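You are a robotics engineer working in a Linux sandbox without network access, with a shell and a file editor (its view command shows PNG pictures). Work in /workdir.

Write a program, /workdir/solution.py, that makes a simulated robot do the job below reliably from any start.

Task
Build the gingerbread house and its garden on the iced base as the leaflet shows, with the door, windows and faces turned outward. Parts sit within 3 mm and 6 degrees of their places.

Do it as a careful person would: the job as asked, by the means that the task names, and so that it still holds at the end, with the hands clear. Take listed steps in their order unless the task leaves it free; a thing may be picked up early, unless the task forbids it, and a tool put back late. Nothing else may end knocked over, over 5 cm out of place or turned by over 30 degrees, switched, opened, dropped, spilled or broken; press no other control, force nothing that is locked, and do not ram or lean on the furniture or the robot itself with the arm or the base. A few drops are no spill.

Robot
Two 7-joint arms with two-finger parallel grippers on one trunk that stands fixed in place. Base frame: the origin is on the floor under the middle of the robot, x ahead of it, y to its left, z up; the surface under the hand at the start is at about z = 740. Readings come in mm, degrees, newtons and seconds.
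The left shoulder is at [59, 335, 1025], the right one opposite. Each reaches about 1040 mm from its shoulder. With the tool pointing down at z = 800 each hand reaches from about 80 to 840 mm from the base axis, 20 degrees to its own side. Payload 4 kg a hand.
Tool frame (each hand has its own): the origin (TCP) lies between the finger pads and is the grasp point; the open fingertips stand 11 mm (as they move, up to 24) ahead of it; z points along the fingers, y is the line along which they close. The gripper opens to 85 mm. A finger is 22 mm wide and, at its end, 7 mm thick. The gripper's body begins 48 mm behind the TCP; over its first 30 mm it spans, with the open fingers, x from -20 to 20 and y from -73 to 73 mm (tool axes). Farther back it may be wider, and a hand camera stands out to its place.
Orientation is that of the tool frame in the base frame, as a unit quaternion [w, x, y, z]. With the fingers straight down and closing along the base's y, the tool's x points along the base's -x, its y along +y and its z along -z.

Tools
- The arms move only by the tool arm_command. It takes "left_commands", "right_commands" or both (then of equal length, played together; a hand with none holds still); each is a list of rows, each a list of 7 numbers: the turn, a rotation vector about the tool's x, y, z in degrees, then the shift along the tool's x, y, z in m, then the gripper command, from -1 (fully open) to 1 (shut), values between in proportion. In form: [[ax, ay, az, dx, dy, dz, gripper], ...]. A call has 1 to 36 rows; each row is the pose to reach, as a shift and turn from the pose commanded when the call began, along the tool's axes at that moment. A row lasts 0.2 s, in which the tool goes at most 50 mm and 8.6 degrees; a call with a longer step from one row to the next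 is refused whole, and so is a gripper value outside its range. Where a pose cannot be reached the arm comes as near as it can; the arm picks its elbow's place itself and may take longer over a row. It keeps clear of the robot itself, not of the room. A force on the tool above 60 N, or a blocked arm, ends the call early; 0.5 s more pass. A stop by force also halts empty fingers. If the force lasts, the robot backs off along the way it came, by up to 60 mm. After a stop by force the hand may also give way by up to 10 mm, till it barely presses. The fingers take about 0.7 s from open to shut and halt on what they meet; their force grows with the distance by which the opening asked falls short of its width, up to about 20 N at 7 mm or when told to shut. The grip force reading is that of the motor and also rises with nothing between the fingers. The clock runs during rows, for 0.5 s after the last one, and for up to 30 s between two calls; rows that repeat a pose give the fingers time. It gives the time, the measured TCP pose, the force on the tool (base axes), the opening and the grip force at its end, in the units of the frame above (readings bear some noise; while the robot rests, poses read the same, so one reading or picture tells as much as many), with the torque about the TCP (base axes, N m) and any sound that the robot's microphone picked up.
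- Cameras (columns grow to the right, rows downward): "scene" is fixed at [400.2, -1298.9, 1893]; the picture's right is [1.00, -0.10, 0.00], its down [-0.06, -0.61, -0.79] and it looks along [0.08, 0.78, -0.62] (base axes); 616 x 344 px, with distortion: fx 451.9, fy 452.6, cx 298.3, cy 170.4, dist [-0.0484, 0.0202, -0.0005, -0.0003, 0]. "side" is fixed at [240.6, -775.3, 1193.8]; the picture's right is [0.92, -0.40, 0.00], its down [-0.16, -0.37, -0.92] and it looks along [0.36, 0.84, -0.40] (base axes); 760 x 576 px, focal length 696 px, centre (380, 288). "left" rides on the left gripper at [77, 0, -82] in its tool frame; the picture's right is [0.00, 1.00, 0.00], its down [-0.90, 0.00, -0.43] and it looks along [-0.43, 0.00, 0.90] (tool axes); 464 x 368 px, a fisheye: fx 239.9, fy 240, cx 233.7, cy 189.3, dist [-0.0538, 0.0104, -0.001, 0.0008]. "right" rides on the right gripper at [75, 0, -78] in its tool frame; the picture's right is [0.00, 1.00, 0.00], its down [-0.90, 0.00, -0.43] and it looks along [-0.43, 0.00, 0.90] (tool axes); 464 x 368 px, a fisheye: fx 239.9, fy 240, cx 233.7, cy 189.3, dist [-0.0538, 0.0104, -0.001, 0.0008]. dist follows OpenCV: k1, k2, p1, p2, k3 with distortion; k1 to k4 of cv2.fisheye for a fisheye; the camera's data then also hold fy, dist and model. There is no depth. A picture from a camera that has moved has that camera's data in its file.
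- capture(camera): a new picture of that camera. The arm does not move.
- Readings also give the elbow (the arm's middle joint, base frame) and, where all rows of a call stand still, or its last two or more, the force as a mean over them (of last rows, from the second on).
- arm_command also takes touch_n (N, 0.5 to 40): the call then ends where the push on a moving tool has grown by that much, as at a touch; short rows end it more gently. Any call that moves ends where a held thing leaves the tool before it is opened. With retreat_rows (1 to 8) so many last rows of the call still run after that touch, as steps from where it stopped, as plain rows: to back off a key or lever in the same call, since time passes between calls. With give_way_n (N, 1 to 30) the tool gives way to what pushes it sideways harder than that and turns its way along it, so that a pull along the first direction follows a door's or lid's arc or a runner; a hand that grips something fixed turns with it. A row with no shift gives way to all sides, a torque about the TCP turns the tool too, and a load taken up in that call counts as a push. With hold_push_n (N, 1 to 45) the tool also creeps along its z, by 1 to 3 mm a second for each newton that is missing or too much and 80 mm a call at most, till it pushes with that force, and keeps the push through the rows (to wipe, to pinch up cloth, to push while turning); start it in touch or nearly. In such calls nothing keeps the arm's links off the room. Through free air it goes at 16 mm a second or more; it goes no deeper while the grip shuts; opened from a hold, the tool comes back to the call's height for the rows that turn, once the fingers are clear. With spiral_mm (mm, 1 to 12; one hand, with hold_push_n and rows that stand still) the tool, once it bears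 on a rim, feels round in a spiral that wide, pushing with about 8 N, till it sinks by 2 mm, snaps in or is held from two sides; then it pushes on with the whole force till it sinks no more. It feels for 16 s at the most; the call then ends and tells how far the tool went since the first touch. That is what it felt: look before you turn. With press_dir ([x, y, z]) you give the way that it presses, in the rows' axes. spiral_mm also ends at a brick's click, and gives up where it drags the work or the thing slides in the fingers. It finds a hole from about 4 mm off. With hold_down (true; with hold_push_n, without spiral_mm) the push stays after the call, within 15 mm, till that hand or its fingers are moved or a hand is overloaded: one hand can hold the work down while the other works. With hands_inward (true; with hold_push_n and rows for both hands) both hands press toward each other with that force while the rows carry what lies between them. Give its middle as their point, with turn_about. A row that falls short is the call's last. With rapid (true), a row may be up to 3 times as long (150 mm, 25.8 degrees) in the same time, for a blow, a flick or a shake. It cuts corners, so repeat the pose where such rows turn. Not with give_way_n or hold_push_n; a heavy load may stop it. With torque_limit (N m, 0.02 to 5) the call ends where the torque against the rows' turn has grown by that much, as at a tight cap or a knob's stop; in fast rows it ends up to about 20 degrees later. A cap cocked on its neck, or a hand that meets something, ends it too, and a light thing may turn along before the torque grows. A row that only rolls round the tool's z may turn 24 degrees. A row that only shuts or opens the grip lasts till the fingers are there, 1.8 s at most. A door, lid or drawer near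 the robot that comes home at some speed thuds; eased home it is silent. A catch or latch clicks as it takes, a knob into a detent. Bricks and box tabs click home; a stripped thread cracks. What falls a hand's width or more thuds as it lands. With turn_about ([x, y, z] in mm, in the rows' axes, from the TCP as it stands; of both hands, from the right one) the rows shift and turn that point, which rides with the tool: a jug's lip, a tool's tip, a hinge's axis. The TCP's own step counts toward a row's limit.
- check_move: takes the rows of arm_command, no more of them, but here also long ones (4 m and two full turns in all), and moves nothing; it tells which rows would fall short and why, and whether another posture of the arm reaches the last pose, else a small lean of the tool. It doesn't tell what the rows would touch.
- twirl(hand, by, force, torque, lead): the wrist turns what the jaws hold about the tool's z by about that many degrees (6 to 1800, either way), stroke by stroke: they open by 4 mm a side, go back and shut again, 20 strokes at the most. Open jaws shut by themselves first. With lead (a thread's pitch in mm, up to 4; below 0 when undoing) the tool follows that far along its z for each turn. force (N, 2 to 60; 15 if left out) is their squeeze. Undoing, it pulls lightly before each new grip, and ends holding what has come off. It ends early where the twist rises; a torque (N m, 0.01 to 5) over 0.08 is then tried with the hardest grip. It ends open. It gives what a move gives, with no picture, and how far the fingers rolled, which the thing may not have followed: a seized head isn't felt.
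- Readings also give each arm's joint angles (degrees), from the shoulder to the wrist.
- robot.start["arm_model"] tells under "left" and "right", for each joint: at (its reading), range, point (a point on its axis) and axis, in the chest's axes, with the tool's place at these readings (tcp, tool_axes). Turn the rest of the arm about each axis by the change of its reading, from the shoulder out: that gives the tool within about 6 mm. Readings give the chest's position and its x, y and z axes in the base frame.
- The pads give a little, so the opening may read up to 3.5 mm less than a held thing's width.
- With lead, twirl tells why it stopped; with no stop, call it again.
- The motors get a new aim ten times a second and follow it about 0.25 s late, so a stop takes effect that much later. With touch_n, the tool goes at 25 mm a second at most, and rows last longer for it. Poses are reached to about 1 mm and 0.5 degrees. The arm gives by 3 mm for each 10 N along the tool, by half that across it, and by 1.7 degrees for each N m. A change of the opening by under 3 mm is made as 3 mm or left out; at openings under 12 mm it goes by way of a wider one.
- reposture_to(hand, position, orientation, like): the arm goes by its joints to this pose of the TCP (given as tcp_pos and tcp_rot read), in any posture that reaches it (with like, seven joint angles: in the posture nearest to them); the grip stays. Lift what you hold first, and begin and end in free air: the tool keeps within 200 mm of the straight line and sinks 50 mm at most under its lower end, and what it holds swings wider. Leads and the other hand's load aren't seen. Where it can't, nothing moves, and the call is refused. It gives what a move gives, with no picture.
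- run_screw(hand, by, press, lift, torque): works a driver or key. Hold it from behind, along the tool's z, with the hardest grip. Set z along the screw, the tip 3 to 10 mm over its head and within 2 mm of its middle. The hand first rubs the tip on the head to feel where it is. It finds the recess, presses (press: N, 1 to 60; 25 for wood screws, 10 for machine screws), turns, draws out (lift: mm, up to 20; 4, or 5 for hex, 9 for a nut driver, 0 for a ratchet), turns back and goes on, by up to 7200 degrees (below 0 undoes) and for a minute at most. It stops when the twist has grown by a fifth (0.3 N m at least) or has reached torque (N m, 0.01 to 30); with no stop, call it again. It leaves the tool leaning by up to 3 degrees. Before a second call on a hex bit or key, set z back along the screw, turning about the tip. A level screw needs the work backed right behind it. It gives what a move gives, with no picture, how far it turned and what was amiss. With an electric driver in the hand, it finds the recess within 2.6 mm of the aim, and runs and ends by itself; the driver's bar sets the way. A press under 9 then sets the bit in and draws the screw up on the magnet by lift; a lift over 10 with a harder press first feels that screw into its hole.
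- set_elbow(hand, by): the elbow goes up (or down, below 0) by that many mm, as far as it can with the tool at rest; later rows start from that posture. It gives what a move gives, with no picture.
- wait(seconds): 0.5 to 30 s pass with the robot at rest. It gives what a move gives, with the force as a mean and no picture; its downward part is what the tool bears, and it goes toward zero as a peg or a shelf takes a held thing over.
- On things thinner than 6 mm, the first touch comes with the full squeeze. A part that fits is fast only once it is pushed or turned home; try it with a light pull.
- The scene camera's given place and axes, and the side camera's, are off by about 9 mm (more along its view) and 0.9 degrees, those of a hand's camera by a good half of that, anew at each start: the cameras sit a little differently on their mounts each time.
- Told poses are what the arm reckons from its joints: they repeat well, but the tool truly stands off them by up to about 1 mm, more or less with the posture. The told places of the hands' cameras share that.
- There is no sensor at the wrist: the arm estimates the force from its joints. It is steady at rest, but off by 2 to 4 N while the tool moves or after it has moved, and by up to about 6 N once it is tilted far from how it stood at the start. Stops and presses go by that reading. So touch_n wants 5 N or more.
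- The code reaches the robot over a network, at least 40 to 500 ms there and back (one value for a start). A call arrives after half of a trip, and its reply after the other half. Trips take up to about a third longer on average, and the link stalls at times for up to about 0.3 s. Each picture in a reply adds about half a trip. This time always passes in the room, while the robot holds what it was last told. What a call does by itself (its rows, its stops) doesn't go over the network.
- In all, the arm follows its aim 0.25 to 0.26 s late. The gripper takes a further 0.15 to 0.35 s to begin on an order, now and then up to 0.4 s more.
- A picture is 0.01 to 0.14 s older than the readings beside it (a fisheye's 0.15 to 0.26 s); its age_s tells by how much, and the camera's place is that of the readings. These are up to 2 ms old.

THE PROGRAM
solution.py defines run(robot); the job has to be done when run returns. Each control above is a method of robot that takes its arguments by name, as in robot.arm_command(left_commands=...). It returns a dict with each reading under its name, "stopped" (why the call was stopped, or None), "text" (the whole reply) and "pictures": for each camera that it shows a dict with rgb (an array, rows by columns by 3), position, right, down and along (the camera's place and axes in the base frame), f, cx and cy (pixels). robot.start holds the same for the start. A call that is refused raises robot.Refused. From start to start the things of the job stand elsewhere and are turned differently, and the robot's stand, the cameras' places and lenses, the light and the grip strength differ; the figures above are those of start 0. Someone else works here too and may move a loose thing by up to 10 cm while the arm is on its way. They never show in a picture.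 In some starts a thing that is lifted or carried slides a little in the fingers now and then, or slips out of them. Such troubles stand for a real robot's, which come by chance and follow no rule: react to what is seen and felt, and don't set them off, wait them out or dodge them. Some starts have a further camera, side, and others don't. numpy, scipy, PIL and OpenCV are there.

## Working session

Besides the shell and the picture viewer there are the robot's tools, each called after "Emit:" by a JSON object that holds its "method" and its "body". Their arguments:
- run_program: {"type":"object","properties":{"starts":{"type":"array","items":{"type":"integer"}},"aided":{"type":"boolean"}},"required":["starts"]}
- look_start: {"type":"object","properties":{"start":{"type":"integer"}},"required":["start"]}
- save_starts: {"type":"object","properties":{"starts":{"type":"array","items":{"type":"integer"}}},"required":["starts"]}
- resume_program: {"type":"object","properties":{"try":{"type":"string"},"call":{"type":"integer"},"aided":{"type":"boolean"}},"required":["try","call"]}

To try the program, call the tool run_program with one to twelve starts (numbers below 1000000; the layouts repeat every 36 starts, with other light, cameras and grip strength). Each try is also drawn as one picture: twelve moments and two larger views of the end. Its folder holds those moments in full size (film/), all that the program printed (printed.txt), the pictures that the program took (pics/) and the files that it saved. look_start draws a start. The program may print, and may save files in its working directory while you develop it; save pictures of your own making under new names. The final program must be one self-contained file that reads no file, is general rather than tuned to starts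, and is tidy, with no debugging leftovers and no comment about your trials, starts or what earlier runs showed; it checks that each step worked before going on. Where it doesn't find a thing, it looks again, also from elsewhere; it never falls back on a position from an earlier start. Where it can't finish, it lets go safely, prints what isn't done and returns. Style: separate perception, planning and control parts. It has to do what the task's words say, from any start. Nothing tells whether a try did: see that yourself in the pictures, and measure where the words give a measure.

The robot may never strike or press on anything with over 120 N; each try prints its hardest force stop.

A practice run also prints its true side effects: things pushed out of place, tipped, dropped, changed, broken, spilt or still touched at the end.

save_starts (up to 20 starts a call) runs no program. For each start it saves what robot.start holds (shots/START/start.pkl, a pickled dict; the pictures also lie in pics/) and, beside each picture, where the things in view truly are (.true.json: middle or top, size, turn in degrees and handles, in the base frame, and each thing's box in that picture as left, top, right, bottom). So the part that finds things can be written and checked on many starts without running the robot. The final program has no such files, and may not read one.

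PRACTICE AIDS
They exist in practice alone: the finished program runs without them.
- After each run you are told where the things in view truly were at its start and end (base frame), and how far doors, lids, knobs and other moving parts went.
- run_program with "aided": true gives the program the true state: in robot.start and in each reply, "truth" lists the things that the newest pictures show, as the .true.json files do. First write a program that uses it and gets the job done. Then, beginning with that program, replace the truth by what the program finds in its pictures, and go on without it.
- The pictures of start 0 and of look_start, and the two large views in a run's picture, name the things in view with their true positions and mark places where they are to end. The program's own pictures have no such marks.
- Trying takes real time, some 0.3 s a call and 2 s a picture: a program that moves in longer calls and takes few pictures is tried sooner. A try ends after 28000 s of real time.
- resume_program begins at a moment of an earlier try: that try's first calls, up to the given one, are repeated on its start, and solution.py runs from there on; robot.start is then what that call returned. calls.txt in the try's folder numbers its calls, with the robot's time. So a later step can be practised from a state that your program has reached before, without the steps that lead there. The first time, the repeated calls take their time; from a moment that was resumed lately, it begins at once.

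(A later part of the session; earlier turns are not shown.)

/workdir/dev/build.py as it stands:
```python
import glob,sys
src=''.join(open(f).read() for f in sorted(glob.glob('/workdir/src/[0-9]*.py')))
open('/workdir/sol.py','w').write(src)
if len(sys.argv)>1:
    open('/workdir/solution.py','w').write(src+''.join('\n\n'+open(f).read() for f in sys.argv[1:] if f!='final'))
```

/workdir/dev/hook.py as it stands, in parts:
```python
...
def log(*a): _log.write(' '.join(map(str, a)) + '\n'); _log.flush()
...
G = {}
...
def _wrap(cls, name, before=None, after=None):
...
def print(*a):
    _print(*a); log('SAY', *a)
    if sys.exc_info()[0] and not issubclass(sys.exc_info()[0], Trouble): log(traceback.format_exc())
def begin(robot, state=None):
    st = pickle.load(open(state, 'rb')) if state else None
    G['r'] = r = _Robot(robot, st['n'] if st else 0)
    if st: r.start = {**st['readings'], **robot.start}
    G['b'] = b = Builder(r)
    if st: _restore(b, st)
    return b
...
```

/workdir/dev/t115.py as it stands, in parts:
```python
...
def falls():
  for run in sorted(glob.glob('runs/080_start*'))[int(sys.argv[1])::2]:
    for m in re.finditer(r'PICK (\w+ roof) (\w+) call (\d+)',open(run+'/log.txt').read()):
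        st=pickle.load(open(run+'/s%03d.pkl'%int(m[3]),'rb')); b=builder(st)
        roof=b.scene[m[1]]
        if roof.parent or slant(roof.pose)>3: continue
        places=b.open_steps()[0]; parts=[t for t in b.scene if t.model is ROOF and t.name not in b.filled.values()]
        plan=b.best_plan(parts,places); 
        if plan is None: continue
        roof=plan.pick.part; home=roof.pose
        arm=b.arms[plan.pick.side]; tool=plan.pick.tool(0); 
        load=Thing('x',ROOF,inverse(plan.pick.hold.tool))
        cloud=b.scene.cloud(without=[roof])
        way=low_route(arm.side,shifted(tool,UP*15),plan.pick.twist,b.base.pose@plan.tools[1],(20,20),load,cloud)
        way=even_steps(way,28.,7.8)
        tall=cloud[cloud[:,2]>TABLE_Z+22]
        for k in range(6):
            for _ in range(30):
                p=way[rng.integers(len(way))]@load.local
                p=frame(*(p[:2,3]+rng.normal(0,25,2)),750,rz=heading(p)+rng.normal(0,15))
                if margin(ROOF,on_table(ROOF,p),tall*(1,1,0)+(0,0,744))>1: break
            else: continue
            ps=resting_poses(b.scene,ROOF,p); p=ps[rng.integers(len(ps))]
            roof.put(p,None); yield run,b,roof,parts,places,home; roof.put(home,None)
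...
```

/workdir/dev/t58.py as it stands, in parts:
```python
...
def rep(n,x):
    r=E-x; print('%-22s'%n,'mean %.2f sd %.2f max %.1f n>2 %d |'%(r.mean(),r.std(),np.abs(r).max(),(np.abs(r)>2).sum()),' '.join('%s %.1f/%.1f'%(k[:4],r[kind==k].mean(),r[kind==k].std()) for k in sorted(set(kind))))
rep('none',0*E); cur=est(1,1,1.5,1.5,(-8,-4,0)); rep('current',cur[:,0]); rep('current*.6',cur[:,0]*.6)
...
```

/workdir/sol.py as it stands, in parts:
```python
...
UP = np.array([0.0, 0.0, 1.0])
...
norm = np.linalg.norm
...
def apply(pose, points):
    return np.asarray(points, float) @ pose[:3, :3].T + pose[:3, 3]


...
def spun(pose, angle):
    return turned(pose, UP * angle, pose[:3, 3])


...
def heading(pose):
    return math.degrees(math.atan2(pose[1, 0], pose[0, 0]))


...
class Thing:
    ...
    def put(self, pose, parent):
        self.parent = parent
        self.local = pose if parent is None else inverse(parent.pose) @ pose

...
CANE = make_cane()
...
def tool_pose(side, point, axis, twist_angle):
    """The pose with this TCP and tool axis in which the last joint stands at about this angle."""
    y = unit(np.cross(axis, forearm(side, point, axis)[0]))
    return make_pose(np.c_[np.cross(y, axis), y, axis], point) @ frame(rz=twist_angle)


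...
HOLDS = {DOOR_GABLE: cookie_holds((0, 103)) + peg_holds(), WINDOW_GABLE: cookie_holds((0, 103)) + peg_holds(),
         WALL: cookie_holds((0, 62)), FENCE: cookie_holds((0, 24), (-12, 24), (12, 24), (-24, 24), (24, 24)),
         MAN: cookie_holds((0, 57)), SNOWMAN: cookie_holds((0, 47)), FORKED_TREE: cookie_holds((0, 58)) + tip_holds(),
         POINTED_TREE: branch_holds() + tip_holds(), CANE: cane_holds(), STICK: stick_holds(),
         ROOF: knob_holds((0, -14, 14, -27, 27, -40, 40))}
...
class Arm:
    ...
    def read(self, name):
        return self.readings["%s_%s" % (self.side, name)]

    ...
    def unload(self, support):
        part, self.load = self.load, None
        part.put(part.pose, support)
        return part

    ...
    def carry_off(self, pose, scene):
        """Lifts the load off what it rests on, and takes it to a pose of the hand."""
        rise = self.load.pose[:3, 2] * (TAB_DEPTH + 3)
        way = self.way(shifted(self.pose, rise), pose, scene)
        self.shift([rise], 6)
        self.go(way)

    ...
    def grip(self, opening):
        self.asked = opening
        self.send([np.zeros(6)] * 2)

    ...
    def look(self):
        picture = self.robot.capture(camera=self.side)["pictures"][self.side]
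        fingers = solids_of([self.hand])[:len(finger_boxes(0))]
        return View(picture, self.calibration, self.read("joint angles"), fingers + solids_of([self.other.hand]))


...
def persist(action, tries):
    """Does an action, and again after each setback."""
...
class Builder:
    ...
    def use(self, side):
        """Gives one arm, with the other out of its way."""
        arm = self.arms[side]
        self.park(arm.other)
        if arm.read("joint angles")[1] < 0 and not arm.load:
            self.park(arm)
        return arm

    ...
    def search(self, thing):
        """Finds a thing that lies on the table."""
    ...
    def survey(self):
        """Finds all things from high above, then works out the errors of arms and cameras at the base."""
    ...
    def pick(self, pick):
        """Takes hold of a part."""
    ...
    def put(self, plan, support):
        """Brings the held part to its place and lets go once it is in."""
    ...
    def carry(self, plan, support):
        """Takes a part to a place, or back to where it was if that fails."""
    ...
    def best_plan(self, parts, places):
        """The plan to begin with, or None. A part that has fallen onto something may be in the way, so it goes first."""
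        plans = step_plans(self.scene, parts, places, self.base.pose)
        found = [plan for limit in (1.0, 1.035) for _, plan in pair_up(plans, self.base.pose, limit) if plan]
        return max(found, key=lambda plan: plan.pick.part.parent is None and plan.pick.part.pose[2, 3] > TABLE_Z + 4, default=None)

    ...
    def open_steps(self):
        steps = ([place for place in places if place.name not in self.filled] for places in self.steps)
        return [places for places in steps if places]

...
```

Emit:
{"method": "run_program", "body": {"starts": [165,167], "aided": true}}

```text
start 165: the program ran to its end; ended at 329 s after 214 calls; force stops 0; side effects: none; picture: runs/085_start165/film.png
truly, at the start (base frame, mm): iced gingerbread base middle [499.0, -2.0, 748.0], turned 6.0 degrees; gingerbread wall middle [646.0, 343.0, 783.0], turned -92.0 degrees; gingerbread wall middle [694.0, 341.0, 783.0], turned -92.0 degrees; gingerbread door gable middle [742.0, 339.0, 813.0], turned -92.0 degrees; gingerbread window gable middle [790.0, 337.0, 813.0], turned -92.0 degrees; gingerbread fence middle [669.0, -232.0, 770.0], turned -87.0 degrees; gingerbread fence middle [674.0, -336.0, 770.0], turned -87.0 degrees; gingerbread man middle [733.0, -211.0, 787.0], turned -87.0 degrees; snowman cookie middle [737.0, -286.0, 781.0], turned -87.0 degrees; forked tree cookie middle [799.0, -226.0, 790.0], turned -87.0 degrees; pointed tree cookie middle [804.0, -330.0, 794.0], turned -87.0 degrees; gingerbread roof middle [481.0, 213.0, 753.0], turned 74.0 degrees; candy cane middle [720.0, -367.0, 784.0], turned -87.0 degrees; gingerbread roof middle [486.0, -284.0, 753.0], turned -103.0 degrees; candy cane middle [760.0, -365.0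, 784.0], turned -87.0 degrees; peppermint stick middle [744.0, 95.0, 745.0], turned 180.0 degrees
truly, at the end (base frame, mm): iced gingerbread base middle [499.0, -2.0, 748.0], turned 6.0 degrees; gingerbread wall middle [646.0, 343.0, 783.0], turned -92.0 degrees; gingerbread wall middle [694.0, 341.0, 783.0], turned -92.0 degrees; gingerbread door gable middle [742.0, 339.0, 813.0], turned -92.0 degrees; gingerbread window gable middle [790.0, 337.0, 813.0], turned -92.0 degrees; gingerbread fence middle [669.0, -233.0, 770.0], turned -87.0 degrees; gingerbread fence middle [674.0, -337.0, 770.0], turned -87.0 degrees; gingerbread man middle [733.0, -212.0, 787.0], turned -87.0 degrees; snowman cookie middle [737.0, -287.0, 781.0], turned -87.0 degrees; forked tree cookie middle [799.0, -227.0, 790.0], turned -87.0 degrees; pointed tree cookie middle [804.0, -331.0, 794.0], turned -87.0 degrees; gingerbread roof middle [481.0, 213.0, 753.0], turned 74.0 degrees; candy cane middle [725.0, -423.0, 744.0], turned -89.0 degrees; gingerbread roof middle [486.0, -284.0, 753.0], turned -103.0 degrees; candy cane middle [761.0, -367.0, 783.0], turned -87.0 degrees; peppermint stick middle [744.0, 95.0, 745.0], turned 180.0 degrees
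trouble the hand missed the rear cane
TRIAL 26.0 2.5   2.2/5/-0.3(27.2 2.8)   1.9/1/-0.7(27.2 3.0)   1.3/5/-0.5(27.2 2.5)   1.3/5/-0.5(27.2 2.5)
TRIAL 24.5 2.5   2.5/6/-2.0(27.2 11.6)   2.1/2/-1.7(27.2 11.3)   2.4/6/-1.1(27.2 11.3)   2.4/6/-1.1(27.2 11.3)
TRIAL 27.5 -2.5  -3.1/8/-2.8(27.2 1.4)  -3.1/3/-1.7(27.2 1.9)  -2.3/8/-2.8(27.2 2.1)  -2.3/8/-2.8(27.2 2.1)
TRIAL 26.0 -2.5  -3.1/9/-3.5(27.2 4.0)  -3.2/2/-3.3(27.2 3.4)  -3.1/9/-3.7(27.2 3.3)  -3.1/9/-2.7(27.2 3.3)
TRIAL 24.5 -2.5  -2.1/7/-3.8(27.2 12.0)  -2.5/2/-4.0(27.2 12.0)  -2.0/7/-3.9(27.2 11.4)  -2.0/7/-3.9(27.2 11.4)
TRIAL 22.5 2.5   2.3/7/-4.8(27.2 20.2)   4.8/8/-7.1(25.6 13.9)   4.5/7/-8.1(25.6 14.6)   4.5/7/-7.1(25.6 14.6)
trouble the front cane does not go in

start 167: the program ran to its end; ended at 210 s after 109 calls; force stops 0; side effects: none; picture: runs/085_start167/film.png
truly, at the start (base frame, mm): iced gingerbread base middle [692.0, 140.0, 748.0], turned -92.0 degrees; gingerbread wall middle [657.0, 448.0, 783.0], turned -98.0 degrees; gingerbread wall middle [704.0, 441.0, 783.0], turned -98.0 degrees; gingerbread door gable middle [752.0, 434.0, 813.0], turned -98.0 degrees; gingerbread window gable middle [799.0, 428.0, 813.0], turned -98.0 degrees; gingerbread fence middle [677.0, -121.0, 770.0], turned -94.0 degrees; gingerbread fence middle [671.0, -224.0, 770.0], turned -94.0 degrees; gingerbread man middle [743.0, -107.0, 787.0], turned -94.0 degrees; snowman cookie middle [738.0, -182.0, 781.0], turned -94.0 degrees; forked tree cookie middle [807.0, -129.0, 790.0], turned -94.0 degrees; pointed tree cookie middle [800.0, -233.0, 794.0], turned -94.0 degrees; gingerbread roof middle [512.0, 403.0, 753.0], turned -142.0 degrees; candy cane middle [713.0, -260.0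, 784.0], turned -94.0 degrees; gingerbread roof middle [412.0, -158.0, 753.0], turned -18.0 degrees; candy cane middle [753.0, -262.0, 784.0], turned -94.0 degrees; peppermint stick middle [615.0, 107.0, 761.0], turned 5.0 degrees
truly, at the end (base frame, mm): iced gingerbread base middle [692.0, 140.0, 748.0], turned -92.0 degrees; gingerbread wall middle [657.0, 448.0, 783.0], turned -98.0 degrees; gingerbread wall middle [704.0, 441.0, 783.0], turned -98.0 degrees; gingerbread door gable middle [752.0, 434.0, 813.0], turned -98.0 degrees; gingerbread window gable middle [799.0, 428.0, 813.0], turned -98.0 degrees; gingerbread fence middle [677.0, -121.0, 770.0], turned -94.0 degrees; gingerbread fence middle [671.0, -224.0, 770.0], turned -94.0 degrees; gingerbread man middle [743.0, -107.0, 787.0], turned -94.0 degrees; snowman cookie middle [738.0, -182.0, 781.0], turned -94.0 degrees; forked tree cookie middle [807.0, -129.0, 790.0], turned -94.0 degrees; pointed tree cookie middle [800.0, -233.0, 794.0], turned -94.0 degrees; gingerbread roof middle [512.0, 403.0, 753.0], turned -142.0 degrees; candy cane middle [713.0, -261.0, 783.0], turned -94.0 degrees; gingerbread roof middle [412.0, -158.0, 753.0], turned -18.0 degrees; candy cane middle [746.0, -257.0, 791.0], turned -36.0 degrees; peppermint stick middle [615.0, 107.0, 761.0], turned 5.0 degrees
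TRIAL 27.0 2.5   2.6/6/-1.3(27.2 1.9)   2.3/12/-1.2(27.2 1.4)   2.7/6/-0.7(27.2 2.0)   2.7/6/-0.7(27.2 2.0)
TRIAL 26.0 2.5   2.5/6/-2.1(27.6 3.0)   1.2/12/-1.4(27.6 2.8)   1.5/6/-1.3(27.6 3.2)   1.5/6/-1.3(27.6 3.2)
TRIAL 24.5 2.5   3.7/5/-2.9(27.2 5.1)   9.1/9/-3.5(27.2 3.9)  12.8/6/-4.1(26.7 3.7)  12.8/6/-4.1(26.7 3.7)
trouble the rear cane slipped out of the hand
trouble the hand missed the front cane
```

```bash
cd /workdir; cat > dev/t117.py <<'E'
from dev.t109 import *
import re
rows=[]
for run,tags,name,which,y,ent in D:
    L=open(glob.glob('runs/'+run+'*')[0]+'/log.txt').read().split('\n') if not os.path.exists(run) else open(run+'/log.txt').read().split('\n')
    tag=re.search(r'v\d+',str(tags[-1] if not isinstance(tags,str) else tags))
    k=[i for i,l in enumerate(L) if 'look' in l and str(tags[1])[-7:].replace('.pkl','') in l]
    if not k: print('?',run,tags); continue
    k=k[-1]; p=max(i for i in range(k) if L[i].startswith('PICK'))
    fs=[]
    for l in L[p:k]:
        m=re.search(r'grip \d+ \w+ (24\.\d+) (\S+) (\S+)',l)
        if m: fs.append((float(m[2]),float(m[3])))
        m=re.search(r' w (2\d\.\d) (\S+) j',l)
        if m: fs.append((float(m[1]),float(m[2])))
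    rows.append((abs(y),run[-12:],which[0],y,L[p].split('hold')[1].split('cpu')[0],' '.join('%.1f/%.1f'%f for f in fs)))
rows.sort(reverse=True)
for r in rows[:16]+rows[-14:]: print(*r[1:])
E
python dev/build.py; python -m dev.t117
```

```text
Traceback (most recent call last):
  File "<frozen runpy>", line 203, in _run_module_as_main
  File "<frozen runpy>", line 88, in _run_code
  File "/workdir/dev/t117.py", line 5, in <module>
    L=open(glob.glob('runs/'+run+'*')[0]+'/log.txt').read().split('\n') if not os.path.exists(run) else open(run+'/log.txt').read().split('\n')
           ~~~~~~~~~~~~~~~~~~~~~~~~~~^^^
IndexError: list index out of range
```

```bash
cd /workdir && python - <<'E'
from dev.t109 import *
for d in D[::12]: print(d[:5])
E
```

```text
('050:44', ['v320', 'v323'], 'rear cane', 'left', -1.5)
('051:98', ['v298', 'v301'], 'rear cane', 'left', 0.1)
('056:114', ['v300', 'v303'], 'front cane', 'left', 4.4)
('059:117', ['v316', 'v319'], 'rear cane', 'left', 0.7)
('059:129', ['v287', 'v290'], 'rear cane', 'left', -0.8)
('061:128', ['v453', 'v456'], 'front cane', 'right', -0.9)
('063:134', ['v338', 'v341'], 'rear cane', 'left', -0.6)
('080:144', ['v425', 'v428'], 'rear cane', 'left', -14)
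('080:151', ['v299', 'v302'], 'rear cane', 'left', 0.0)
```

```bash
cd /workdir && sed -i "s|    L=open(glob.*|    L=open('runs/'+run.replace(':','_start')+'/log.txt').read().split('\\\\n')|" dev/t117.py && python -m dev.t117
```

```text
080:144 l -14  [ 10.2   0.   68.6  -0.   -0.  -90. ]  27.2/7.3 27.2/7.5 26.9/10.8 26.9/11.4 26.9/10.9 26.9/10.6
080:155 l 12  [ 10.2   0.   68.6  -0.   -0.  -90. ]  27.3/7.8 27.3/7.1 26.7/8.7 26.7/8.2 26.7/8.3 26.7/8.4
080:144 r 10  [10.2 -0.  68.6  0.  -0.  90. ]  27.2/8.4 26.9/7.8 26.9/8.4 26.9/7.9 26.9/7.8 26.9/7.3
050:44 r -7.5  [10.2 -6.  68.6  0.  -0.  90. ]  27.4/8.0 27.4/8.4 27.4/8.3 27.4/8.4 27.4/7.7 27.4/7.9 27.4/7.5 27.4/8.0 27.4/7.6 26.6/7.0 26.6/7.1 26.6/7.1 26.6/6.7 26.6/7.0 26.6/6.3 26.6/6.6 26.6/6.3 26.6/6.5 26.6/6.3 26.6/6.8 26.6/6.5
059:123 r -6.8  [10.2 -0.  68.6  0.  -0.  90. ]  27.1/8.4 27.1/9.1 27.1/8.8 27.1/8.7 27.1/8.7 27.1/8.9
050:61 r -6.8  [10.2 -6.  68.6  0.  -0.  90. ]  27.2/5.7 27.2/5.9 27.2/5.5 27.2/5.8 27.2/6.1
063:131 l 6.4  [ 10.2    2.41  67.02  -9.42  -9.42 -89.64]  27.2/5.5 27.2/5.6 27.2/5.6 27.2/4.9 27.2/5.6 27.2/5.0
080:155 l 6  [ 10.2   6.   68.6  -0.   -0.  -90. ]  27.3/6.9 27.3/7.3 27.3/7.1 27.3/7.2 27.3/7.1 27.3/7.2
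059:123 l -5.8  [ 10.2   0.   68.6  -0.   -0.  -90. ]  27.1/9.4 27.1/9.8 26.9/9.0 26.9/8.4 26.9/9.5 26.9/8.8
056:115 l 5.2  [ 10.2   0.   68.6  -0.   -0.  -90. ]  27.2/10.9 27.2/10.5 27.2/10.8 27.2/10.4 27.2/10.7 27.2/10.1 27.2/10.2 27.2/10.2 27.2/9.6 27.2/10.0 27.2/9.8 27.2/9.8 27.2/9.5 27.2/9.2 27.2/9.8 27.2/9.7 27.2/9.3 27.2/9.1
056:114 l 4.4  [ 10.2    2.41  67.02  -9.42  -9.42 -89.64]  27.2/5.3 27.2/5.3 27.2/4.6 27.2/4.8 27.2/5.3 27.2/4.9
056:116 l -3.6  [ 10.2   0.   68.6  -0.   -0.  -90. ]  27.3/6.3 27.3/6.5 27.3/6.7 27.3/7.1 27.3/6.3 27.3/6.7
056:118 l 3.4  [ 10.2    2.41  67.02  -9.42  -9.42 -89.64]  27.2/10.8 27.2/10.8 27.2/10.7 27.2/10.8 27.2/10.6 27.2/9.7 27.2/10.0 27.2/10.0 27.2/9.9 27.2/9.9
063:131 l 3.3  [ 10.2   0.   68.6  -0.   -0.  -90. ]  27.2/5.4 27.2/5.8 27.2/6.0 27.2/6.0 27.2/5.4 27.2/6.5
051:78 l 3.3  [ 10.2    2.41  67.02  -9.42  -9.42 -89.64]  27.2/6.4 27.2/6.3 27.2/6.2 27.2/5.9 27.2/6.4
061:127 r -2.9  [ 10.2  -12.66  62.62  27.41 -27.41  86.94]  27.4/8.7 27.4/8.7 27.4/9.2 27.4/8.9 27.4/8.7 27.4/8.9
080:152 r 0.0  [10.2 -0.  68.6  0.  -0.  90. ]  27.1/6.3 27.1/6.0 27.1/6.1 27.1/6.2 27.1/6.3 27.1/6.3
080:152 l 0.0  [ 10.2   0.   68.6  -0.   -0.  -90. ]  27.1/5.9 27.1/6.5 27.1/5.6 27.1/5.9 27.1/6.2 27.1/6.7
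080:151 r 0.0  [10.2 -0.  68.6  0.  -0.  90. ]  27.3/7.5 27.3/8.2 27.3/7.8 27.3/8.1 27.3/7.9 27.3/7.7
080:151 l 0.0  [ 10.2   0.   68.6  -0.   -0.  -90. ]  27.3/6.2 27.3/6.2 27.3/6.1 27.3/5.7 27.3/6.2 27.3/5.7
080:150 r 0.0  [10.2 -0.  68.6  0.  -0.  90. ]  27.2/5.4 27.2/5.9 27.2/6.9 27.2/5.8 27.2/5.2 27.2/7.0
080:150 l 0.0  [ 10.2    2.41  67.02  -9.42  -9.42 -89.64]  27.2/5.4 27.2/5.8 27.2/5.6 27.2/5.5 27.2/5.0 27.2/4.9
080:149 r 0.0  [10.2 -0.  68.6  0.  -0.  90. ]  27.3/8.7 27.3/8.7 27.3/8.7 27.3/8.8 27.3/9.0 27.3/8.8
080:149 l 0.0  [ 10.2   0.   68.6  -0.   -0.  -90. ]  27.3/11.8 27.3/12.6 27.3/12.1 27.3/12.4 27.3/11.8 27.3/12.1
080:147 r 0.0  [10.2 -0.  68.6  0.  -0.  90. ]  27.2/7.0 27.2/6.8 27.2/7.0 27.2/7.1 27.2/7.6 27.2/6.6
080:147 l 0.0  [ 10.2   0.   68.6  -0.   -0.  -90. ]  27.2/8.4 27.2/8.9 27.2/7.7 27.2/8.1 27.2/8.4 27.2/8.2
080:146 r 0.0  [10.2 -0.  68.6  0.  -0.  90. ]  27.2/6.4 27.2/6.9 27.2/6.9 27.2/7.1 27.2/6.9 27.2/6.8
080:146 l 0.0  [ 10.2   0.   68.6  -0.   -0.  -90. ]  27.2/8.1 27.2/8.8 27.2/8.1 27.2/9.0 27.2/8.5 27.2/8.1
080:145 r 0.0  [10.2 -0.  68.6  0.  -0.  90. ]  27.3/10.9 27.3/10.3 27.3/10.7 27.3/10.7 27.3/10.6 27.3/11.2
080:145 l 0.0  [ 10.2   0.   68.6  -0.   -0.  -90. ]  27.3/10.9 27.3/10.6 27.3/11.0 27.3/11.0 27.3/11.0 27.3/10.9
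```

```bash
cd /workdir && cat > dev/m_cane.py <<'E'
def main(robot):
    b = begin(robot)
    b.survey(); b.steps = b.steps[-1:]
    persist(b.make_room, 3)
    for h in HOLDS[CANE]: h.width = 28.4; h.squeezed = 26.0
    def tr(cane, pose=None):
        pose = cane.pose if pose is None else pose
        c = apply(pose, CANE.middle)
        t = min((t for t in G['r'].truth if 'cane' in t['name']), key=lambda t: norm(np.array(t['centre']) - c), default=None)
        return 99 if t is None else (t['yaw'] - heading(pose) + 180) % 360 - 180
    row = []
    _wrap(Builder, 'untwist', before=lambda b, pick, goal: row.append('in %.1f F %.1f w %.1f' % (tr(pick.part, goal), b.arms[pick.side].read('finger_force'), b.arms[pick.side].opening)))
    _wrap(globals(), 'measure_twist', after=lambda r, scene, view, cane: row.append('est.err %.1f' % -tr(cane)))
    plans = []
    while b.open_steps():
        places = b.open_steps()[0]; parts = [t for t in b.scene if t.model is CANE and t.name not in b.filled.values()]
        plan = b.best_plan(parts, places); b.carry(plan, b.base); b.filled[plan.place.name] = plan.pick.part.name
        plan.pick.part.local = plan.goal; plans.append(plan); print('FIRST', *row); row.clear()
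    for k in range(12):
        sq, mis = (26.0, 24.5)[k % 2], (2.5, -2.5)[k // 4 % 2]
        part, place = plans[k // 2 % 2].pick.part, plans[k // 2 % 2].place
        try:
            for h in HOLDS[CANE]: h.squeezed = sq
            part.local = place.poses[0]
            part.put(spun(part.pose, tr(part) - mis), b.base)
            plan = b.best_plan([part], [place]); arm = b.use(plan.pick.side)
            b.pick(plan.pick); row.append('F0 %.1f' % arm.read('finger_force'))
            away = tool_pose(arm.side, np.array([520.0, 330.0 * arm.sign, 920.0]), -UP, arm.twist - 70 * np.sign(arm.twist))
            arm.carry_off(away, b.scene)
            b.put(plan, b.base); arm.look()
            row.append('final %.1f' % tr(part, b.base.pose @ plan.goal))
        except Trouble as e:
            row.append('trouble %s' % e)
            for a in b.arms.values():
                if a.load: a.unload(None); a.grip(60)
            plans = [p for p in plans if p.pick.part is not part] * 2
        print('TRIAL', sq, mis, place.name, *row); row.clear()
        if not plans: break
E
python dev/build.py dev/hook.py dev/m_cane.py && python -c "import solution"
```

```text
(no output)
```

Emit:
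{"method": "run_program", "body": {"starts": [165,167,155,158], "aided": true}}

```text
start 165: the program ran to its end; ended at 343 s after 187 calls; force stops 0; side effects: none; picture: runs/086_start165/film.png
truly, at the start (base frame, mm): iced gingerbread base middle [499.0, -2.0, 748.0], turned 6.0 degrees; gingerbread wall middle [646.0, 343.0, 783.0], turned -92.0 degrees; gingerbread wall middle [694.0, 341.0, 783.0], turned -92.0 degrees; gingerbread door gable middle [742.0, 339.0, 813.0], turned -92.0 degrees; gingerbread window gable middle [790.0, 337.0, 813.0], turned -92.0 degrees; gingerbread fence middle [669.0, -232.0, 770.0], turned -87.0 degrees; gingerbread fence middle [674.0, -336.0, 770.0], turned -87.0 degrees; gingerbread man middle [733.0, -211.0, 787.0], turned -87.0 degrees; snowman cookie middle [737.0, -286.0, 781.0], turned -87.0 degrees; forked tree cookie middle [799.0, -226.0, 790.0], turned -87.0 degrees; pointed tree cookie middle [804.0, -330.0, 794.0], turned -87.0 degrees; gingerbread roof middle [481.0, 213.0, 753.0], turned 74.0 degrees; candy cane middle [720.0, -367.0, 784.0], turned -87.0 degrees; gingerbread roof middle [486.0, -284.0, 753.0], turned -103.0 degrees; candy cane middle [760.0, -365.0, 784.0], turned -87.0 degrees; peppermint stick middle [744.0, 95.0, 745.0], turned 180.0 degrees
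truly, at the end (base frame, mm): iced gingerbread base middle [499.0, -2.0, 748.0], turned 6.0 degrees; gingerbread wall middle [646.0, 343.0, 783.0], turned -92.0 degrees; gingerbread wall middle [694.0, 341.0, 783.0], turned -92.0 degrees; gingerbread door gable middle [742.0, 339.0, 813.0], turned -92.0 degrees; gingerbread window gable middle [790.0, 337.0, 813.0], turned -92.0 degrees; gingerbread fence middle [669.0, -232.0, 770.0], turned -87.0 degrees; gingerbread fence middle [674.0, -336.0, 770.0], turned -87.0 degrees; gingerbread man middle [733.0, -211.0, 787.0], turned -87.0 degrees; snowman cookie middle [737.0, -286.0, 781.0], turned -87.0 degrees; forked tree cookie middle [799.0, -226.0, 790.0], turned -87.0 degrees; pointed tree cookie middle [804.0, -330.0, 794.0], turned -87.0 degrees; gingerbread roof middle [481.0, 213.0, 753.0], turned 74.0 degrees; candy cane middle [525.0, -16.0, 760.0], turned -18.0 degrees; gingerbread roof middle [486.0, -284.0, 753.0], turned -103.0 degrees; candy cane middle [427.0, 29.0, 762.0], turned 156.0 degrees; peppermint stick middle [744.0, 95.0, 745.0], turned 180.0 degrees
FIRST in 0.5 F 2.7 w 27.2 est.err -0.6
FIRST in 0.5 F 4.1 w 27.2 est.err -1.0
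TRIAL 26.0 2.5 left cane F0 4.0 in 2.3 F 3.3 w 27.2 est.err 1.8 est.err 2.0 final -1.7
TRIAL 24.5 2.5 left cane F0 11.5 in 2.3 F 11.2 w 27.2 est.err 1.5 final 3.3
TRIAL 26.0 2.5 right cane F0 2.4 trouble the front cane slipped out of the hand
TRIAL 24.5 2.5 left cane F0 12.2 in 14.3 F 8.9 w 26.5 est.err -0.6 est.err 0.1 final 3.3
TRIAL 26.0 -2.5 left cane F0 4.3 in -2.7 F 3.4 w 27.2 est.err 1.8 final -3.7
TRIAL 24.5 -2.5 left cane F0 8.0 in -2.7 F 8.2 w 27.2 est.err 1.8 final -2.7
TRIAL 26.0 -2.5 left cane F0 4.9 in -2.7 F 4.6 w 27.2 est.err 2.6 final -2.7
TRIAL 24.5 -2.5 left cane F0 7.1 trouble the rear cane slipped out of the hand

start 167: the program ran to its end; ended at 591 s after 300 calls; force stops 0; side effects: none; picture: runs/086_start167/film.png
truly, at the start (base frame, mm): iced gingerbread base middle [692.0, 140.0, 748.0], turned -92.0 degrees; gingerbread wall middle [657.0, 448.0, 783.0], turned -98.0 degrees; gingerbread wall middle [704.0, 441.0, 783.0], turned -98.0 degrees; gingerbread door gable middle [752.0, 434.0, 813.0], turned -98.0 degrees; gingerbread window gable middle [799.0, 428.0, 813.0], turned -98.0 degrees; gingerbread fence middle [677.0, -121.0, 770.0], turned -94.0 degrees; gingerbread fence middle [671.0, -224.0, 770.0], turned -94.0 degrees; gingerbread man middle [743.0, -107.0, 787.0], turned -94.0 degrees; snowman cookie middle [738.0, -182.0, 781.0], turned -94.0 degrees; forked tree cookie middle [807.0, -129.0, 790.0], turned -94.0 degrees; pointed tree cookie middle [800.0, -233.0, 794.0], turned -94.0 degrees; gingerbread roof middle [512.0, 403.0, 753.0], turned -142.0 degrees; candy cane middle [713.0, -260.0, 784.0], turned -94.0 degrees; gingerbread roof middle [412.0, -158.0, 753.0], turned -18.0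 degrees; candy cane middle [753.0, -262.0, 784.0], turned -94.0 degrees; peppermint stick middle [615.0, 107.0, 761.0], turned 5.0 degrees
truly, at the end (base frame, mm): iced gingerbread base middle [692.0, 140.0, 748.0], turned -92.0 degrees; gingerbread wall middle [657.0, 448.0, 783.0], turned -98.0 degrees; gingerbread wall middle [704.0, 441.0, 783.0], turned -98.0 degrees; gingerbread door gable middle [752.0, 434.0, 813.0], turned -98.0 degrees; gingerbread window gable middle [799.0, 428.0, 813.0], turned -98.0 degrees; gingerbread fence middle [677.0, -121.0, 770.0], turned -94.0 degrees; gingerbread fence middle [671.0, -224.0, 770.0], turned -94.0 degrees; gingerbread man middle [743.0, -107.0, 787.0], turned -94.0 degrees; snowman cookie middle [738.0, -182.0, 781.0], turned -94.0 degrees; forked tree cookie middle [807.0, -129.0, 790.0], turned -94.0 degrees; pointed tree cookie middle [800.0, -233.0, 794.0], turned -94.0 degrees; gingerbread roof middle [512.0, 403.0, 753.0], turned -142.0 degrees; candy cane middle [614.0, 213.0, 782.0], turned 95.0 degrees; gingerbread roof middle [412.0, -158.0, 753.0], turned -18.0 degrees; candy cane middle [611.0, 144.0, 782.0], turned -97.0 degrees; peppermint stick middle [464.0, 38.0, 745.0], turned 0.0 degrees
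FIRST in -0.4 F 2.5 w 27.2 est.err 1.0
FIRST in 0.7 F 2.0 w 27.2 est.err -9.1 est.err -8.5
TRIAL 26.0 2.5 right cane F0 3.2 in 1.7 F 3.2 w 27.2 est.err 6.2 est.err 4.6 final -5.3
TRIAL 24.5 2.5 right cane F0 5.1 in 14.7 F 3.6 w 26.5 est.err 4.5 est.err 5.3 final -2.3
TRIAL 26.0 2.5 left cane F0 2.7 in 7.6 F 2.5 w 27.2 est.err -2.2 est.err 0.3 final 4.6
TRIAL 24.5 2.5 left cane F0 5.2 in 3.5 F 5.3 w 27.2 est.err 0.0 final 4.5
TRIAL 26.0 -2.5 right cane F0 2.7 in -3.4 F 2.5 w 27.2 est.err 2.4 final -4.4
TRIAL 24.5 -2.5 right cane F0 5.2 in -6.3 F 4.8 w 27.2 est.err 5.9 final -7.3
TRIAL 26.0 -2.5 left cane F0 3.5 in -8.4 F 3.4 w 27.2 est.err -3.8 est.err -3.2 final 3.6
TRIAL 24.5 -2.5 left cane F0 5.5 in -1.5 F 5.9 w 27.2 est.err -4.1 est.err -4.7 final 4.5
TRIAL 26.0 2.5 right cane F0 14.4 in 2.7 F 6.0 w 27.2 est.err 5.1 est.err 5.1 final -5.3
TRIAL 24.5 2.5 right cane F0 6.0 in 2.7 F 5.6 w 27.2 est.err 6.3 est.err 7.6 final -5.3
TRIAL 26.0 2.5 left cane F0 3.1 in 4.5 F 3.9 w 27.2 est.err -1.1 final 5.5
TRIAL 24.5 2.5 left cane F0 5.2 in 4.6 F 5.5 w 27.2 est.err -1.8 final 6.6

start 155: the program ran to its end; ended at 621 s after 280 calls; force stops 0; side effects: none; picture: runs/086_start155/film.png
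truly, at the start (base frame, mm): iced gingerbread base middle [625.0, -12.0, 748.0], turned -87.0 degrees; gingerbread wall middle [701.0, 334.0, 783.0], turned -88.0 degrees; gingerbread wall middle [749.0, 335.0, 783.0], turned -88.0 degrees; gingerbread door gable middle [797.0, 337.0, 813.0], turned -88.0 degrees; gingerbread window gable middle [845.0, 338.0, 813.0], turned -88.0 degrees; gingerbread fence middle [661.0, -260.0, 770.0], turned -109.0 degrees; gingerbread fence middle [627.0, -358.0, 770.0], turned -109.0 degrees; gingerbread man middle [728.0, -264.0, 787.0], turned -109.0 degrees; snowman cookie middle [704.0, -335.0, 781.0], turned -109.0 degrees; forked tree cookie middle [784.0, -302.0, 790.0], turned -109.0 degrees; pointed tree cookie middle [750.0, -400.0, 794.0], turned -109.0 degrees; gingerbread roof middle [467.0, 309.0, 753.0], turned -41.0 degrees; candy cane middle [659.0, -404.0, 784.0], turned -109.0 degrees; gingerbread roof middle [449.0, -334.0, 753.0], turned -170.0 degrees; candy cane middle [697.0, -416.0, 784.0], turned -109.0 degrees; peppermint stick middle [567.0, 110.0, 761.0], turned -104.0 degrees
truly, at the end (base frame, mm): iced gingerbread base middle [625.0, -12.0, 748.0], turned -87.0 degrees; gingerbread wall middle [701.0, 334.0, 783.0], turned -88.0 degrees; gingerbread wall middle [749.0, 335.0, 783.0], turned -88.0 degrees; gingerbread door gable middle [797.0, 337.0, 813.0], turned -88.0 degrees; gingerbread window gable middle [845.0, 338.0, 813.0], turned -88.0 degrees; gingerbread fence middle [661.0, -260.0, 770.0], turned -109.0 degrees; gingerbread fence middle [627.0, -358.0, 770.0], turned -109.0 degrees; gingerbread man middle [728.0, -264.0, 787.0], turned -109.0 degrees; snowman cookie middle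 [704.0, -335.0, 781.0], turned -109.0 degrees; forked tree cookie middle [784.0, -302.0, 790.0], turned -109.0 degrees; pointed tree cookie middle [750.0, -400.0, 794.0], turned -109.0 degrees; gingerbread roof middle [467.0, 309.0, 753.0], turned -41.0 degrees; candy cane middle [582.0, -19.0, 760.0], turned -100.0 degrees; gingerbread roof middle [449.0, -334.0, 753.0], turned -170.0 degrees; candy cane middle [541.0, 54.0, 782.0], turned 97.0 degrees; peppermint stick middle [415.0, -1.0, 745.0], turned -180.0 degrees
FIRST in -0.8 F 3.1 w 27.3 est.err 1.9
FIRST in 0.3 F 2.8 w 26.7 est.err 0.8
TRIAL 26.0 2.5 left cane F0 3.9 in 3.3 F 4.2 w 27.3 est.err 0.8 est.err 0.7 final 0.3
TRIAL 24.5 2.5 left cane F0 8.0 in 2.2 F 8.4 w 27.3 est.err -3.1 final 3.2
TRIAL 26.0 2.5 right cane F0 3.5 in 2.2 F 3.8 w 27.3 est.err 1.3 final 2.2
TRIAL 24.5 2.5 right cane F0 6.4 in 3.1 F 7.4 w 27.3 est.err 2.2 est.err 1.5 final -1.9
TRIAL 26.0 -2.5 left cane F0 2.7 in -1.8 F 3.1 w 27.3 est.err 1.4 final -1.8
TRIAL 24.5 -2.5 left cane F0 6.5 in -13.8 F 8.3 w 26.7 est.err -1.2 est.err -3.4 final -0.8
TRIAL 26.0 -2.5 right cane F0 2.6 in -2.8 F 2.3 w 27.3 est.err 4.3 final -3.8
TRIAL 24.5 -2.5 right cane F0 6.1 in -11.8 F 5.0 w 26.7 est.err 0.4 est.err -1.7 final -2.8
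TRIAL 26.0 2.5 left cane F0 4.0 in 3.2 F 3.4 w 27.3 est.err -0.9 final 3.2
TRIAL 24.5 2.5 left cane F0 8.7 in 3.2 F 8.2 w 27.3 est.err -1.6 final 4.2
TRIAL 26.0 2.5 right cane F0 2.4 in 2.1 F 1.1 w 27.3 est.err 3.4 est.err 2.4 final -2.9
TRIAL 24.5 2.5 right cane F0 9.3 trouble the front cane slipped out of the hand

start 158: the program ran to its end; ended at 601 s after 303 calls; force stops 0; side effects: none; picture: runs/086_start158/film.png
truly, at the start (base frame, mm): iced gingerbread base middle [448.0, 12.0, 748.0], turned 98.0 degrees; gingerbread wall middle [662.0, 334.0, 783.0], turned -91.0 degrees; gingerbread wall middle [710.0, 334.0, 783.0], turned -91.0 degrees; gingerbread door gable middle [758.0, 333.0, 813.0], turned -91.0 degrees; gingerbread window gable middle [805.0, 332.0, 813.0], turned -91.0 degrees; gingerbread fence middle [660.0, -315.0, 770.0], turned -83.0 degrees; gingerbread fence middle [672.0, -418.0, 770.0], turned -83.0 degrees; gingerbread man middle [722.0, -289.0, 787.0], turned -83.0 degrees; snowman cookie middle [731.0, -364.0, 781.0], turned -83.0 degrees; forked tree cookie middle [789.0, -299.0, 790.0], turned -83.0 degrees; pointed tree cookie middle [801.0, -403.0, 794.0], turned -83.0 degrees; gingerbread roof middle [467.0, 296.0, 753.0], turned 167.0 degrees; candy cane middle [721.0, -445.0, 784.0], turned -83.0 degrees; gingerbread roof middle [492.0, -266.0, 753.0], turned -22.0 degrees; candy cane middle [761.0, -440.0, 784.0], turned -83.0 degrees; peppermint stick middle [625.0, 54.0, 745.0], turned 138.0 degrees
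truly, at the end (base frame, mm): iced gingerbread base middle [448.0, 12.0, 748.0], turned 98.0 degrees; gingerbread wall middle [662.0, 334.0, 783.0], turned -91.0 degrees; gingerbread wall middle [710.0, 334.0, 783.0], turned -91.0 degrees; gingerbread door gable middle [758.0, 333.0, 813.0], turned -91.0 degrees; gingerbread window gable middle [805.0, 332.0, 813.0], turned -91.0 degrees; gingerbread fence middle [660.0, -315.0, 770.0], turned -83.0 degrees; gingerbread fence middle [672.0, -418.0, 770.0], turned -83.0 degrees; gingerbread man middle [722.0, -289.0, 787.0], turned -83.0 degrees; snowman cookie middle [731.0, -364.0, 781.0], turned -83.0 degrees; forked tree cookie middle [789.0, -299.0, 790.0], turned -83.0 degrees; pointed tree cookie middle [801.0, -403.0, 794.0], turned -83.0 degrees; gingerbread roof middle [467.0, 296.0, 753.0], turned 167.0 degrees; candy cane middle [527.0, 22.0, 782.0], turned 104.0 degrees; gingerbread roof middle [492.0, -266.0, 753.0], turned -22.0 degrees; candy cane middle [538.0, -46.0, 782.0], turned -78.0 degrees; peppermint stick middle [664.0, 38.0, 745.0], turned -180.0 degrees
FIRST in 0.9 F 2.4 w 27.2 est.err -0.8
FIRST in 0.9 F 2.3 w 27.2 est.err -3.6
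TRIAL 26.0 2.5 left cane F0 2.3 in 6.7 F 1.4 w 27.2 est.err 0.8 est.err 1.0 final -0.3
TRIAL 24.5 2.5 left cane F0 3.9 in 2.9 F 3.4 w 27.2 est.err 0.4 final 3.9
TRIAL 26.0 2.5 right cane F0 2.6 in 1.9 F 1.9 w 27.2 est.err -3.6 final 1.9
TRIAL 24.5 2.5 right cane F0 3.5 in 5.9 F 3.6 w 27.2 est.err -2.3 final 6.9
TRIAL 26.0 -2.5 left cane F0 3.0 in -3.1 F 2.3 w 27.2 est.err 0.2 final -3.1
TRIAL 24.5 -2.5 left cane F0 3.4 in -6.1 F 3.2 w 27.2 est.err 2.2 final -6.1
TRIAL 26.0 -2.5 right cane F0 2.4 in -2.1 F 2.3 w 27.2 est.err -2.3 est.err -4.1 final 0.9
TRIAL 24.5 -2.5 right cane F0 2.9 in -2.1 F 3.7 w 27.2 est.err -2.2 est.err -4.5 final 1.9
TRIAL 26.0 2.5 left cane F0 2.2 in 1.9 F 2.1 w 27.2 est.err 1.3 final 2.9
TRIAL 24.5 2.5 left cane F0 4.4 in 2.9 F 3.6 w 27.2 est.err -1.5 final 3.9
TRIAL 26.0 2.5 right cane F0 1.8 in 7.8 F 1.4 w 26.8 est.err -1.0 est.err -1.0 final 1.8
TRIAL 24.5 2.5 right cane F0 4.2 in 7.8 F 3.9 w 27.2 est.err -2.3 est.err -2.1 final 5.8
```

```bash
cd /workdir; for r in 165 155; do grep -B5 -A1 "left the tool" runs/086_start$r/log.txt | cut -c1-260; done; grep -n "def hand_boxes" -B14 -A16 src/2_kit.py; sed -n 78,100p src/2_kit.py
```

```text
    fit front cane 1 [ 0.21  0.01 -0.04  1.03  4.21  0.08] 46/64
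  move 110 left [513.07 -84.52 863.49] err [ 0.11  0.78 -0.78  0.06  0.13  0.07] F [0.3, -0.8, -0.9] w 41.2 0.1 j [ 27  58 -37  55  28  78  29] tw 37 t 215.4 
  move 111 left [510.09 -83.98 823.6 ] err [0.14 0.48 0.32 0.14 0.04 0.06] F [1.3, 0.5, 0.4] w 41.2 0.1 j [ 27  60 -36  59  29  72  28] tw 36 t 218.6 
  grip 112 left 26.0 27.2 2.4
  move 113 left [510.57 -84.35 838.18] err [ 0.31  0.03 -0.25  0.09  0.2   0.05] F [0.5, -1.0, -1.2] w 27.2 3.4 j [ 27  59 -36  58  29  74  29] tw 36 t 221.9 
   !! call 114 arm_command stopped in row 5 (left hand): the held thing left the tool; the commanded pose is now the measured one []
      text: time_s: 223.5 | left_tcp_pos: [513.6, 14.7, 858.7] | left_tcp_rot: [0.01, 0.84, -0.541, -0.024] | left_ft_force: [0.6, -0.8, 1.0] | left_ft_torque: [0.13, 0.13, -0.11] | left_gripper_width: 26.0 | left_finger_force: 0.1 | left_joint angles: [17.1, 
--
    fit rear cane 1 [ 0.22 -0.05 -0.02  0.06  5.04 -0.08] 41/64
  move 183 left [430.62 -89.53 863.24] err [ 0.16  0.02  0.12  0.03 -0.11  0.16] F [0.1, 0.4, 0.5] w 40.7 0.1 j [ 33  46 -34  80  33  61  11] tw 17 t 334.7 
  move 184 left [434.12 -89.23 823.4 ] err [-0.3   0.32 -0.07 -0.04 -0.21  0.07] F [0.0, 0.9, 0.7] w 40.7 0.1 j [ 33  50 -32  82  35  56  10] tw 15 t 337.9 
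  grip 185 left 24.5 27.2 7.1
  move 186 left [432.47 -89.07 838.48] err [-0.13  0.31  0.12 -0.12 -0.06  0.05] F [0.2, 0.5, -0.2] w 27.2 7.7 j [ 33  48 -33  81  34  58  10] tw 16 t 341.0 
   !! call 187 arm_command stopped in row 8 (left hand): the held thing left the tool; the commanded pose is now the measured one []
      text: time_s: 343.2 | left_tcp_pos: [470.2, 88.0, 858.5] | left_tcp_rot: [-0.009, 0.945, -0.327, 0.024] | left_ft_force: [0.9, -0.6, 0.3] | left_ft_torque: [0.0, 0.16, -0.03] | left_gripper_width: 24.8 | left_finger_force: 0.0 | left_joint angles: [14.9,
153-    """How far the fingertips stand ahead of the TCP."""
154-    return math.sqrt(57.0 ** 2 - (opening / 2 - 5) ** 2) - 32.6
155-
156-
157-def finger_boxes(opening):
158-    """Boxes (lowest and highest corner, in the tool frame) around the fingers and their links."""
159-    h, t = opening / 2, fingertip(opening)
160-    finger = [(11, h, h + 7.5, t - 38, t), (11, h, h + 14, t - 43, t - 6), (14, h, min(h + 33, 74), t - 54, t - 42),
161-              (17, min(h, 15), min(h + 46, 74), t - 70, t - 54)]
162-    boxes = [((-x, a, z0), (x, b, z1)) for x, y0, y1, z0, z1 in finger for a, b in ((y0, y1), (-y1, -y0))]
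163-    span = 66 + opening / 10
164-    return np.array(boxes + [((-20, -span, -88), (20, span, -46))])
165-
166-
167:def hand_boxes(opening):
168-    """The fingers, the gripper's body, the cameras and the wrist."""
169-    rest = [((-57, -45, -190), (39, 45, -78)), ((39, -18, -125), (101, 18, -79)),
170-            ((39, -48, -190), (86, 48, -120)), ((-48, -48, -360), (48, 48, -190))]
171-    return np.r_[finger_boxes(opening), rest]
172-
173-
174-@functools.cache
175-def hand_model(opening):
176-    return Model([Prism(rectangle(*(a + b)[:2] / 2, *(b - a)[:2]), a[2], b[2], DARK) for a, b in hand_boxes(opening)], Features())
177-
178-
    return Model([plate, knob], sum(holes, features))


def make_cane():
    """Origin where the stem enters its hole; the hook points along x. Only the hook's stripes are always alike."""
    rounded_tip = (0, 2 - TAB_DEPTH)
    path = [(x, 0, z) for x, z in [rounded_tip, (0, HOOK[2])] + arc(HOOK[0], HOOK[2], 10.7, 160, -20, 10)]
    colours = [RED | PALE] + [RED, RED, PALE, PALE] * 3
    rods, features = [rod(a, b, 3.9, colour) for a, b, colour in zip(path, path[1:], colours)], Features()
    for piece in rods[1:]:
        features += piece.features(1.5, ~RED if piece.colour == RED else BROWN | TAN, False)
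    for k, angle in enumerate(range(140, 0, -40)):
        joint = frame(*HOOK, ry=-angle) @ frame(10.7)
        features += Features([(3.9 * d, np.cross(UP, d), UP * (-1) ** (k + 1), d, d) for d in map(direction, range(0, 360, 15))],
                             [(EDGE, RED, PALE | DARK)] * 24).moved(joint)
    return Model(rods, features)


def make_stick():
    """Origin in its middle; it lies along x."""
    body = rod((-STICK_LENGTH / 2, 0, 0), (STICK_LENGTH / 2, 0, 0), STICK_RADIUS, RED | PALE)
    return Model([body], body.features(4.0, BROWN))
```

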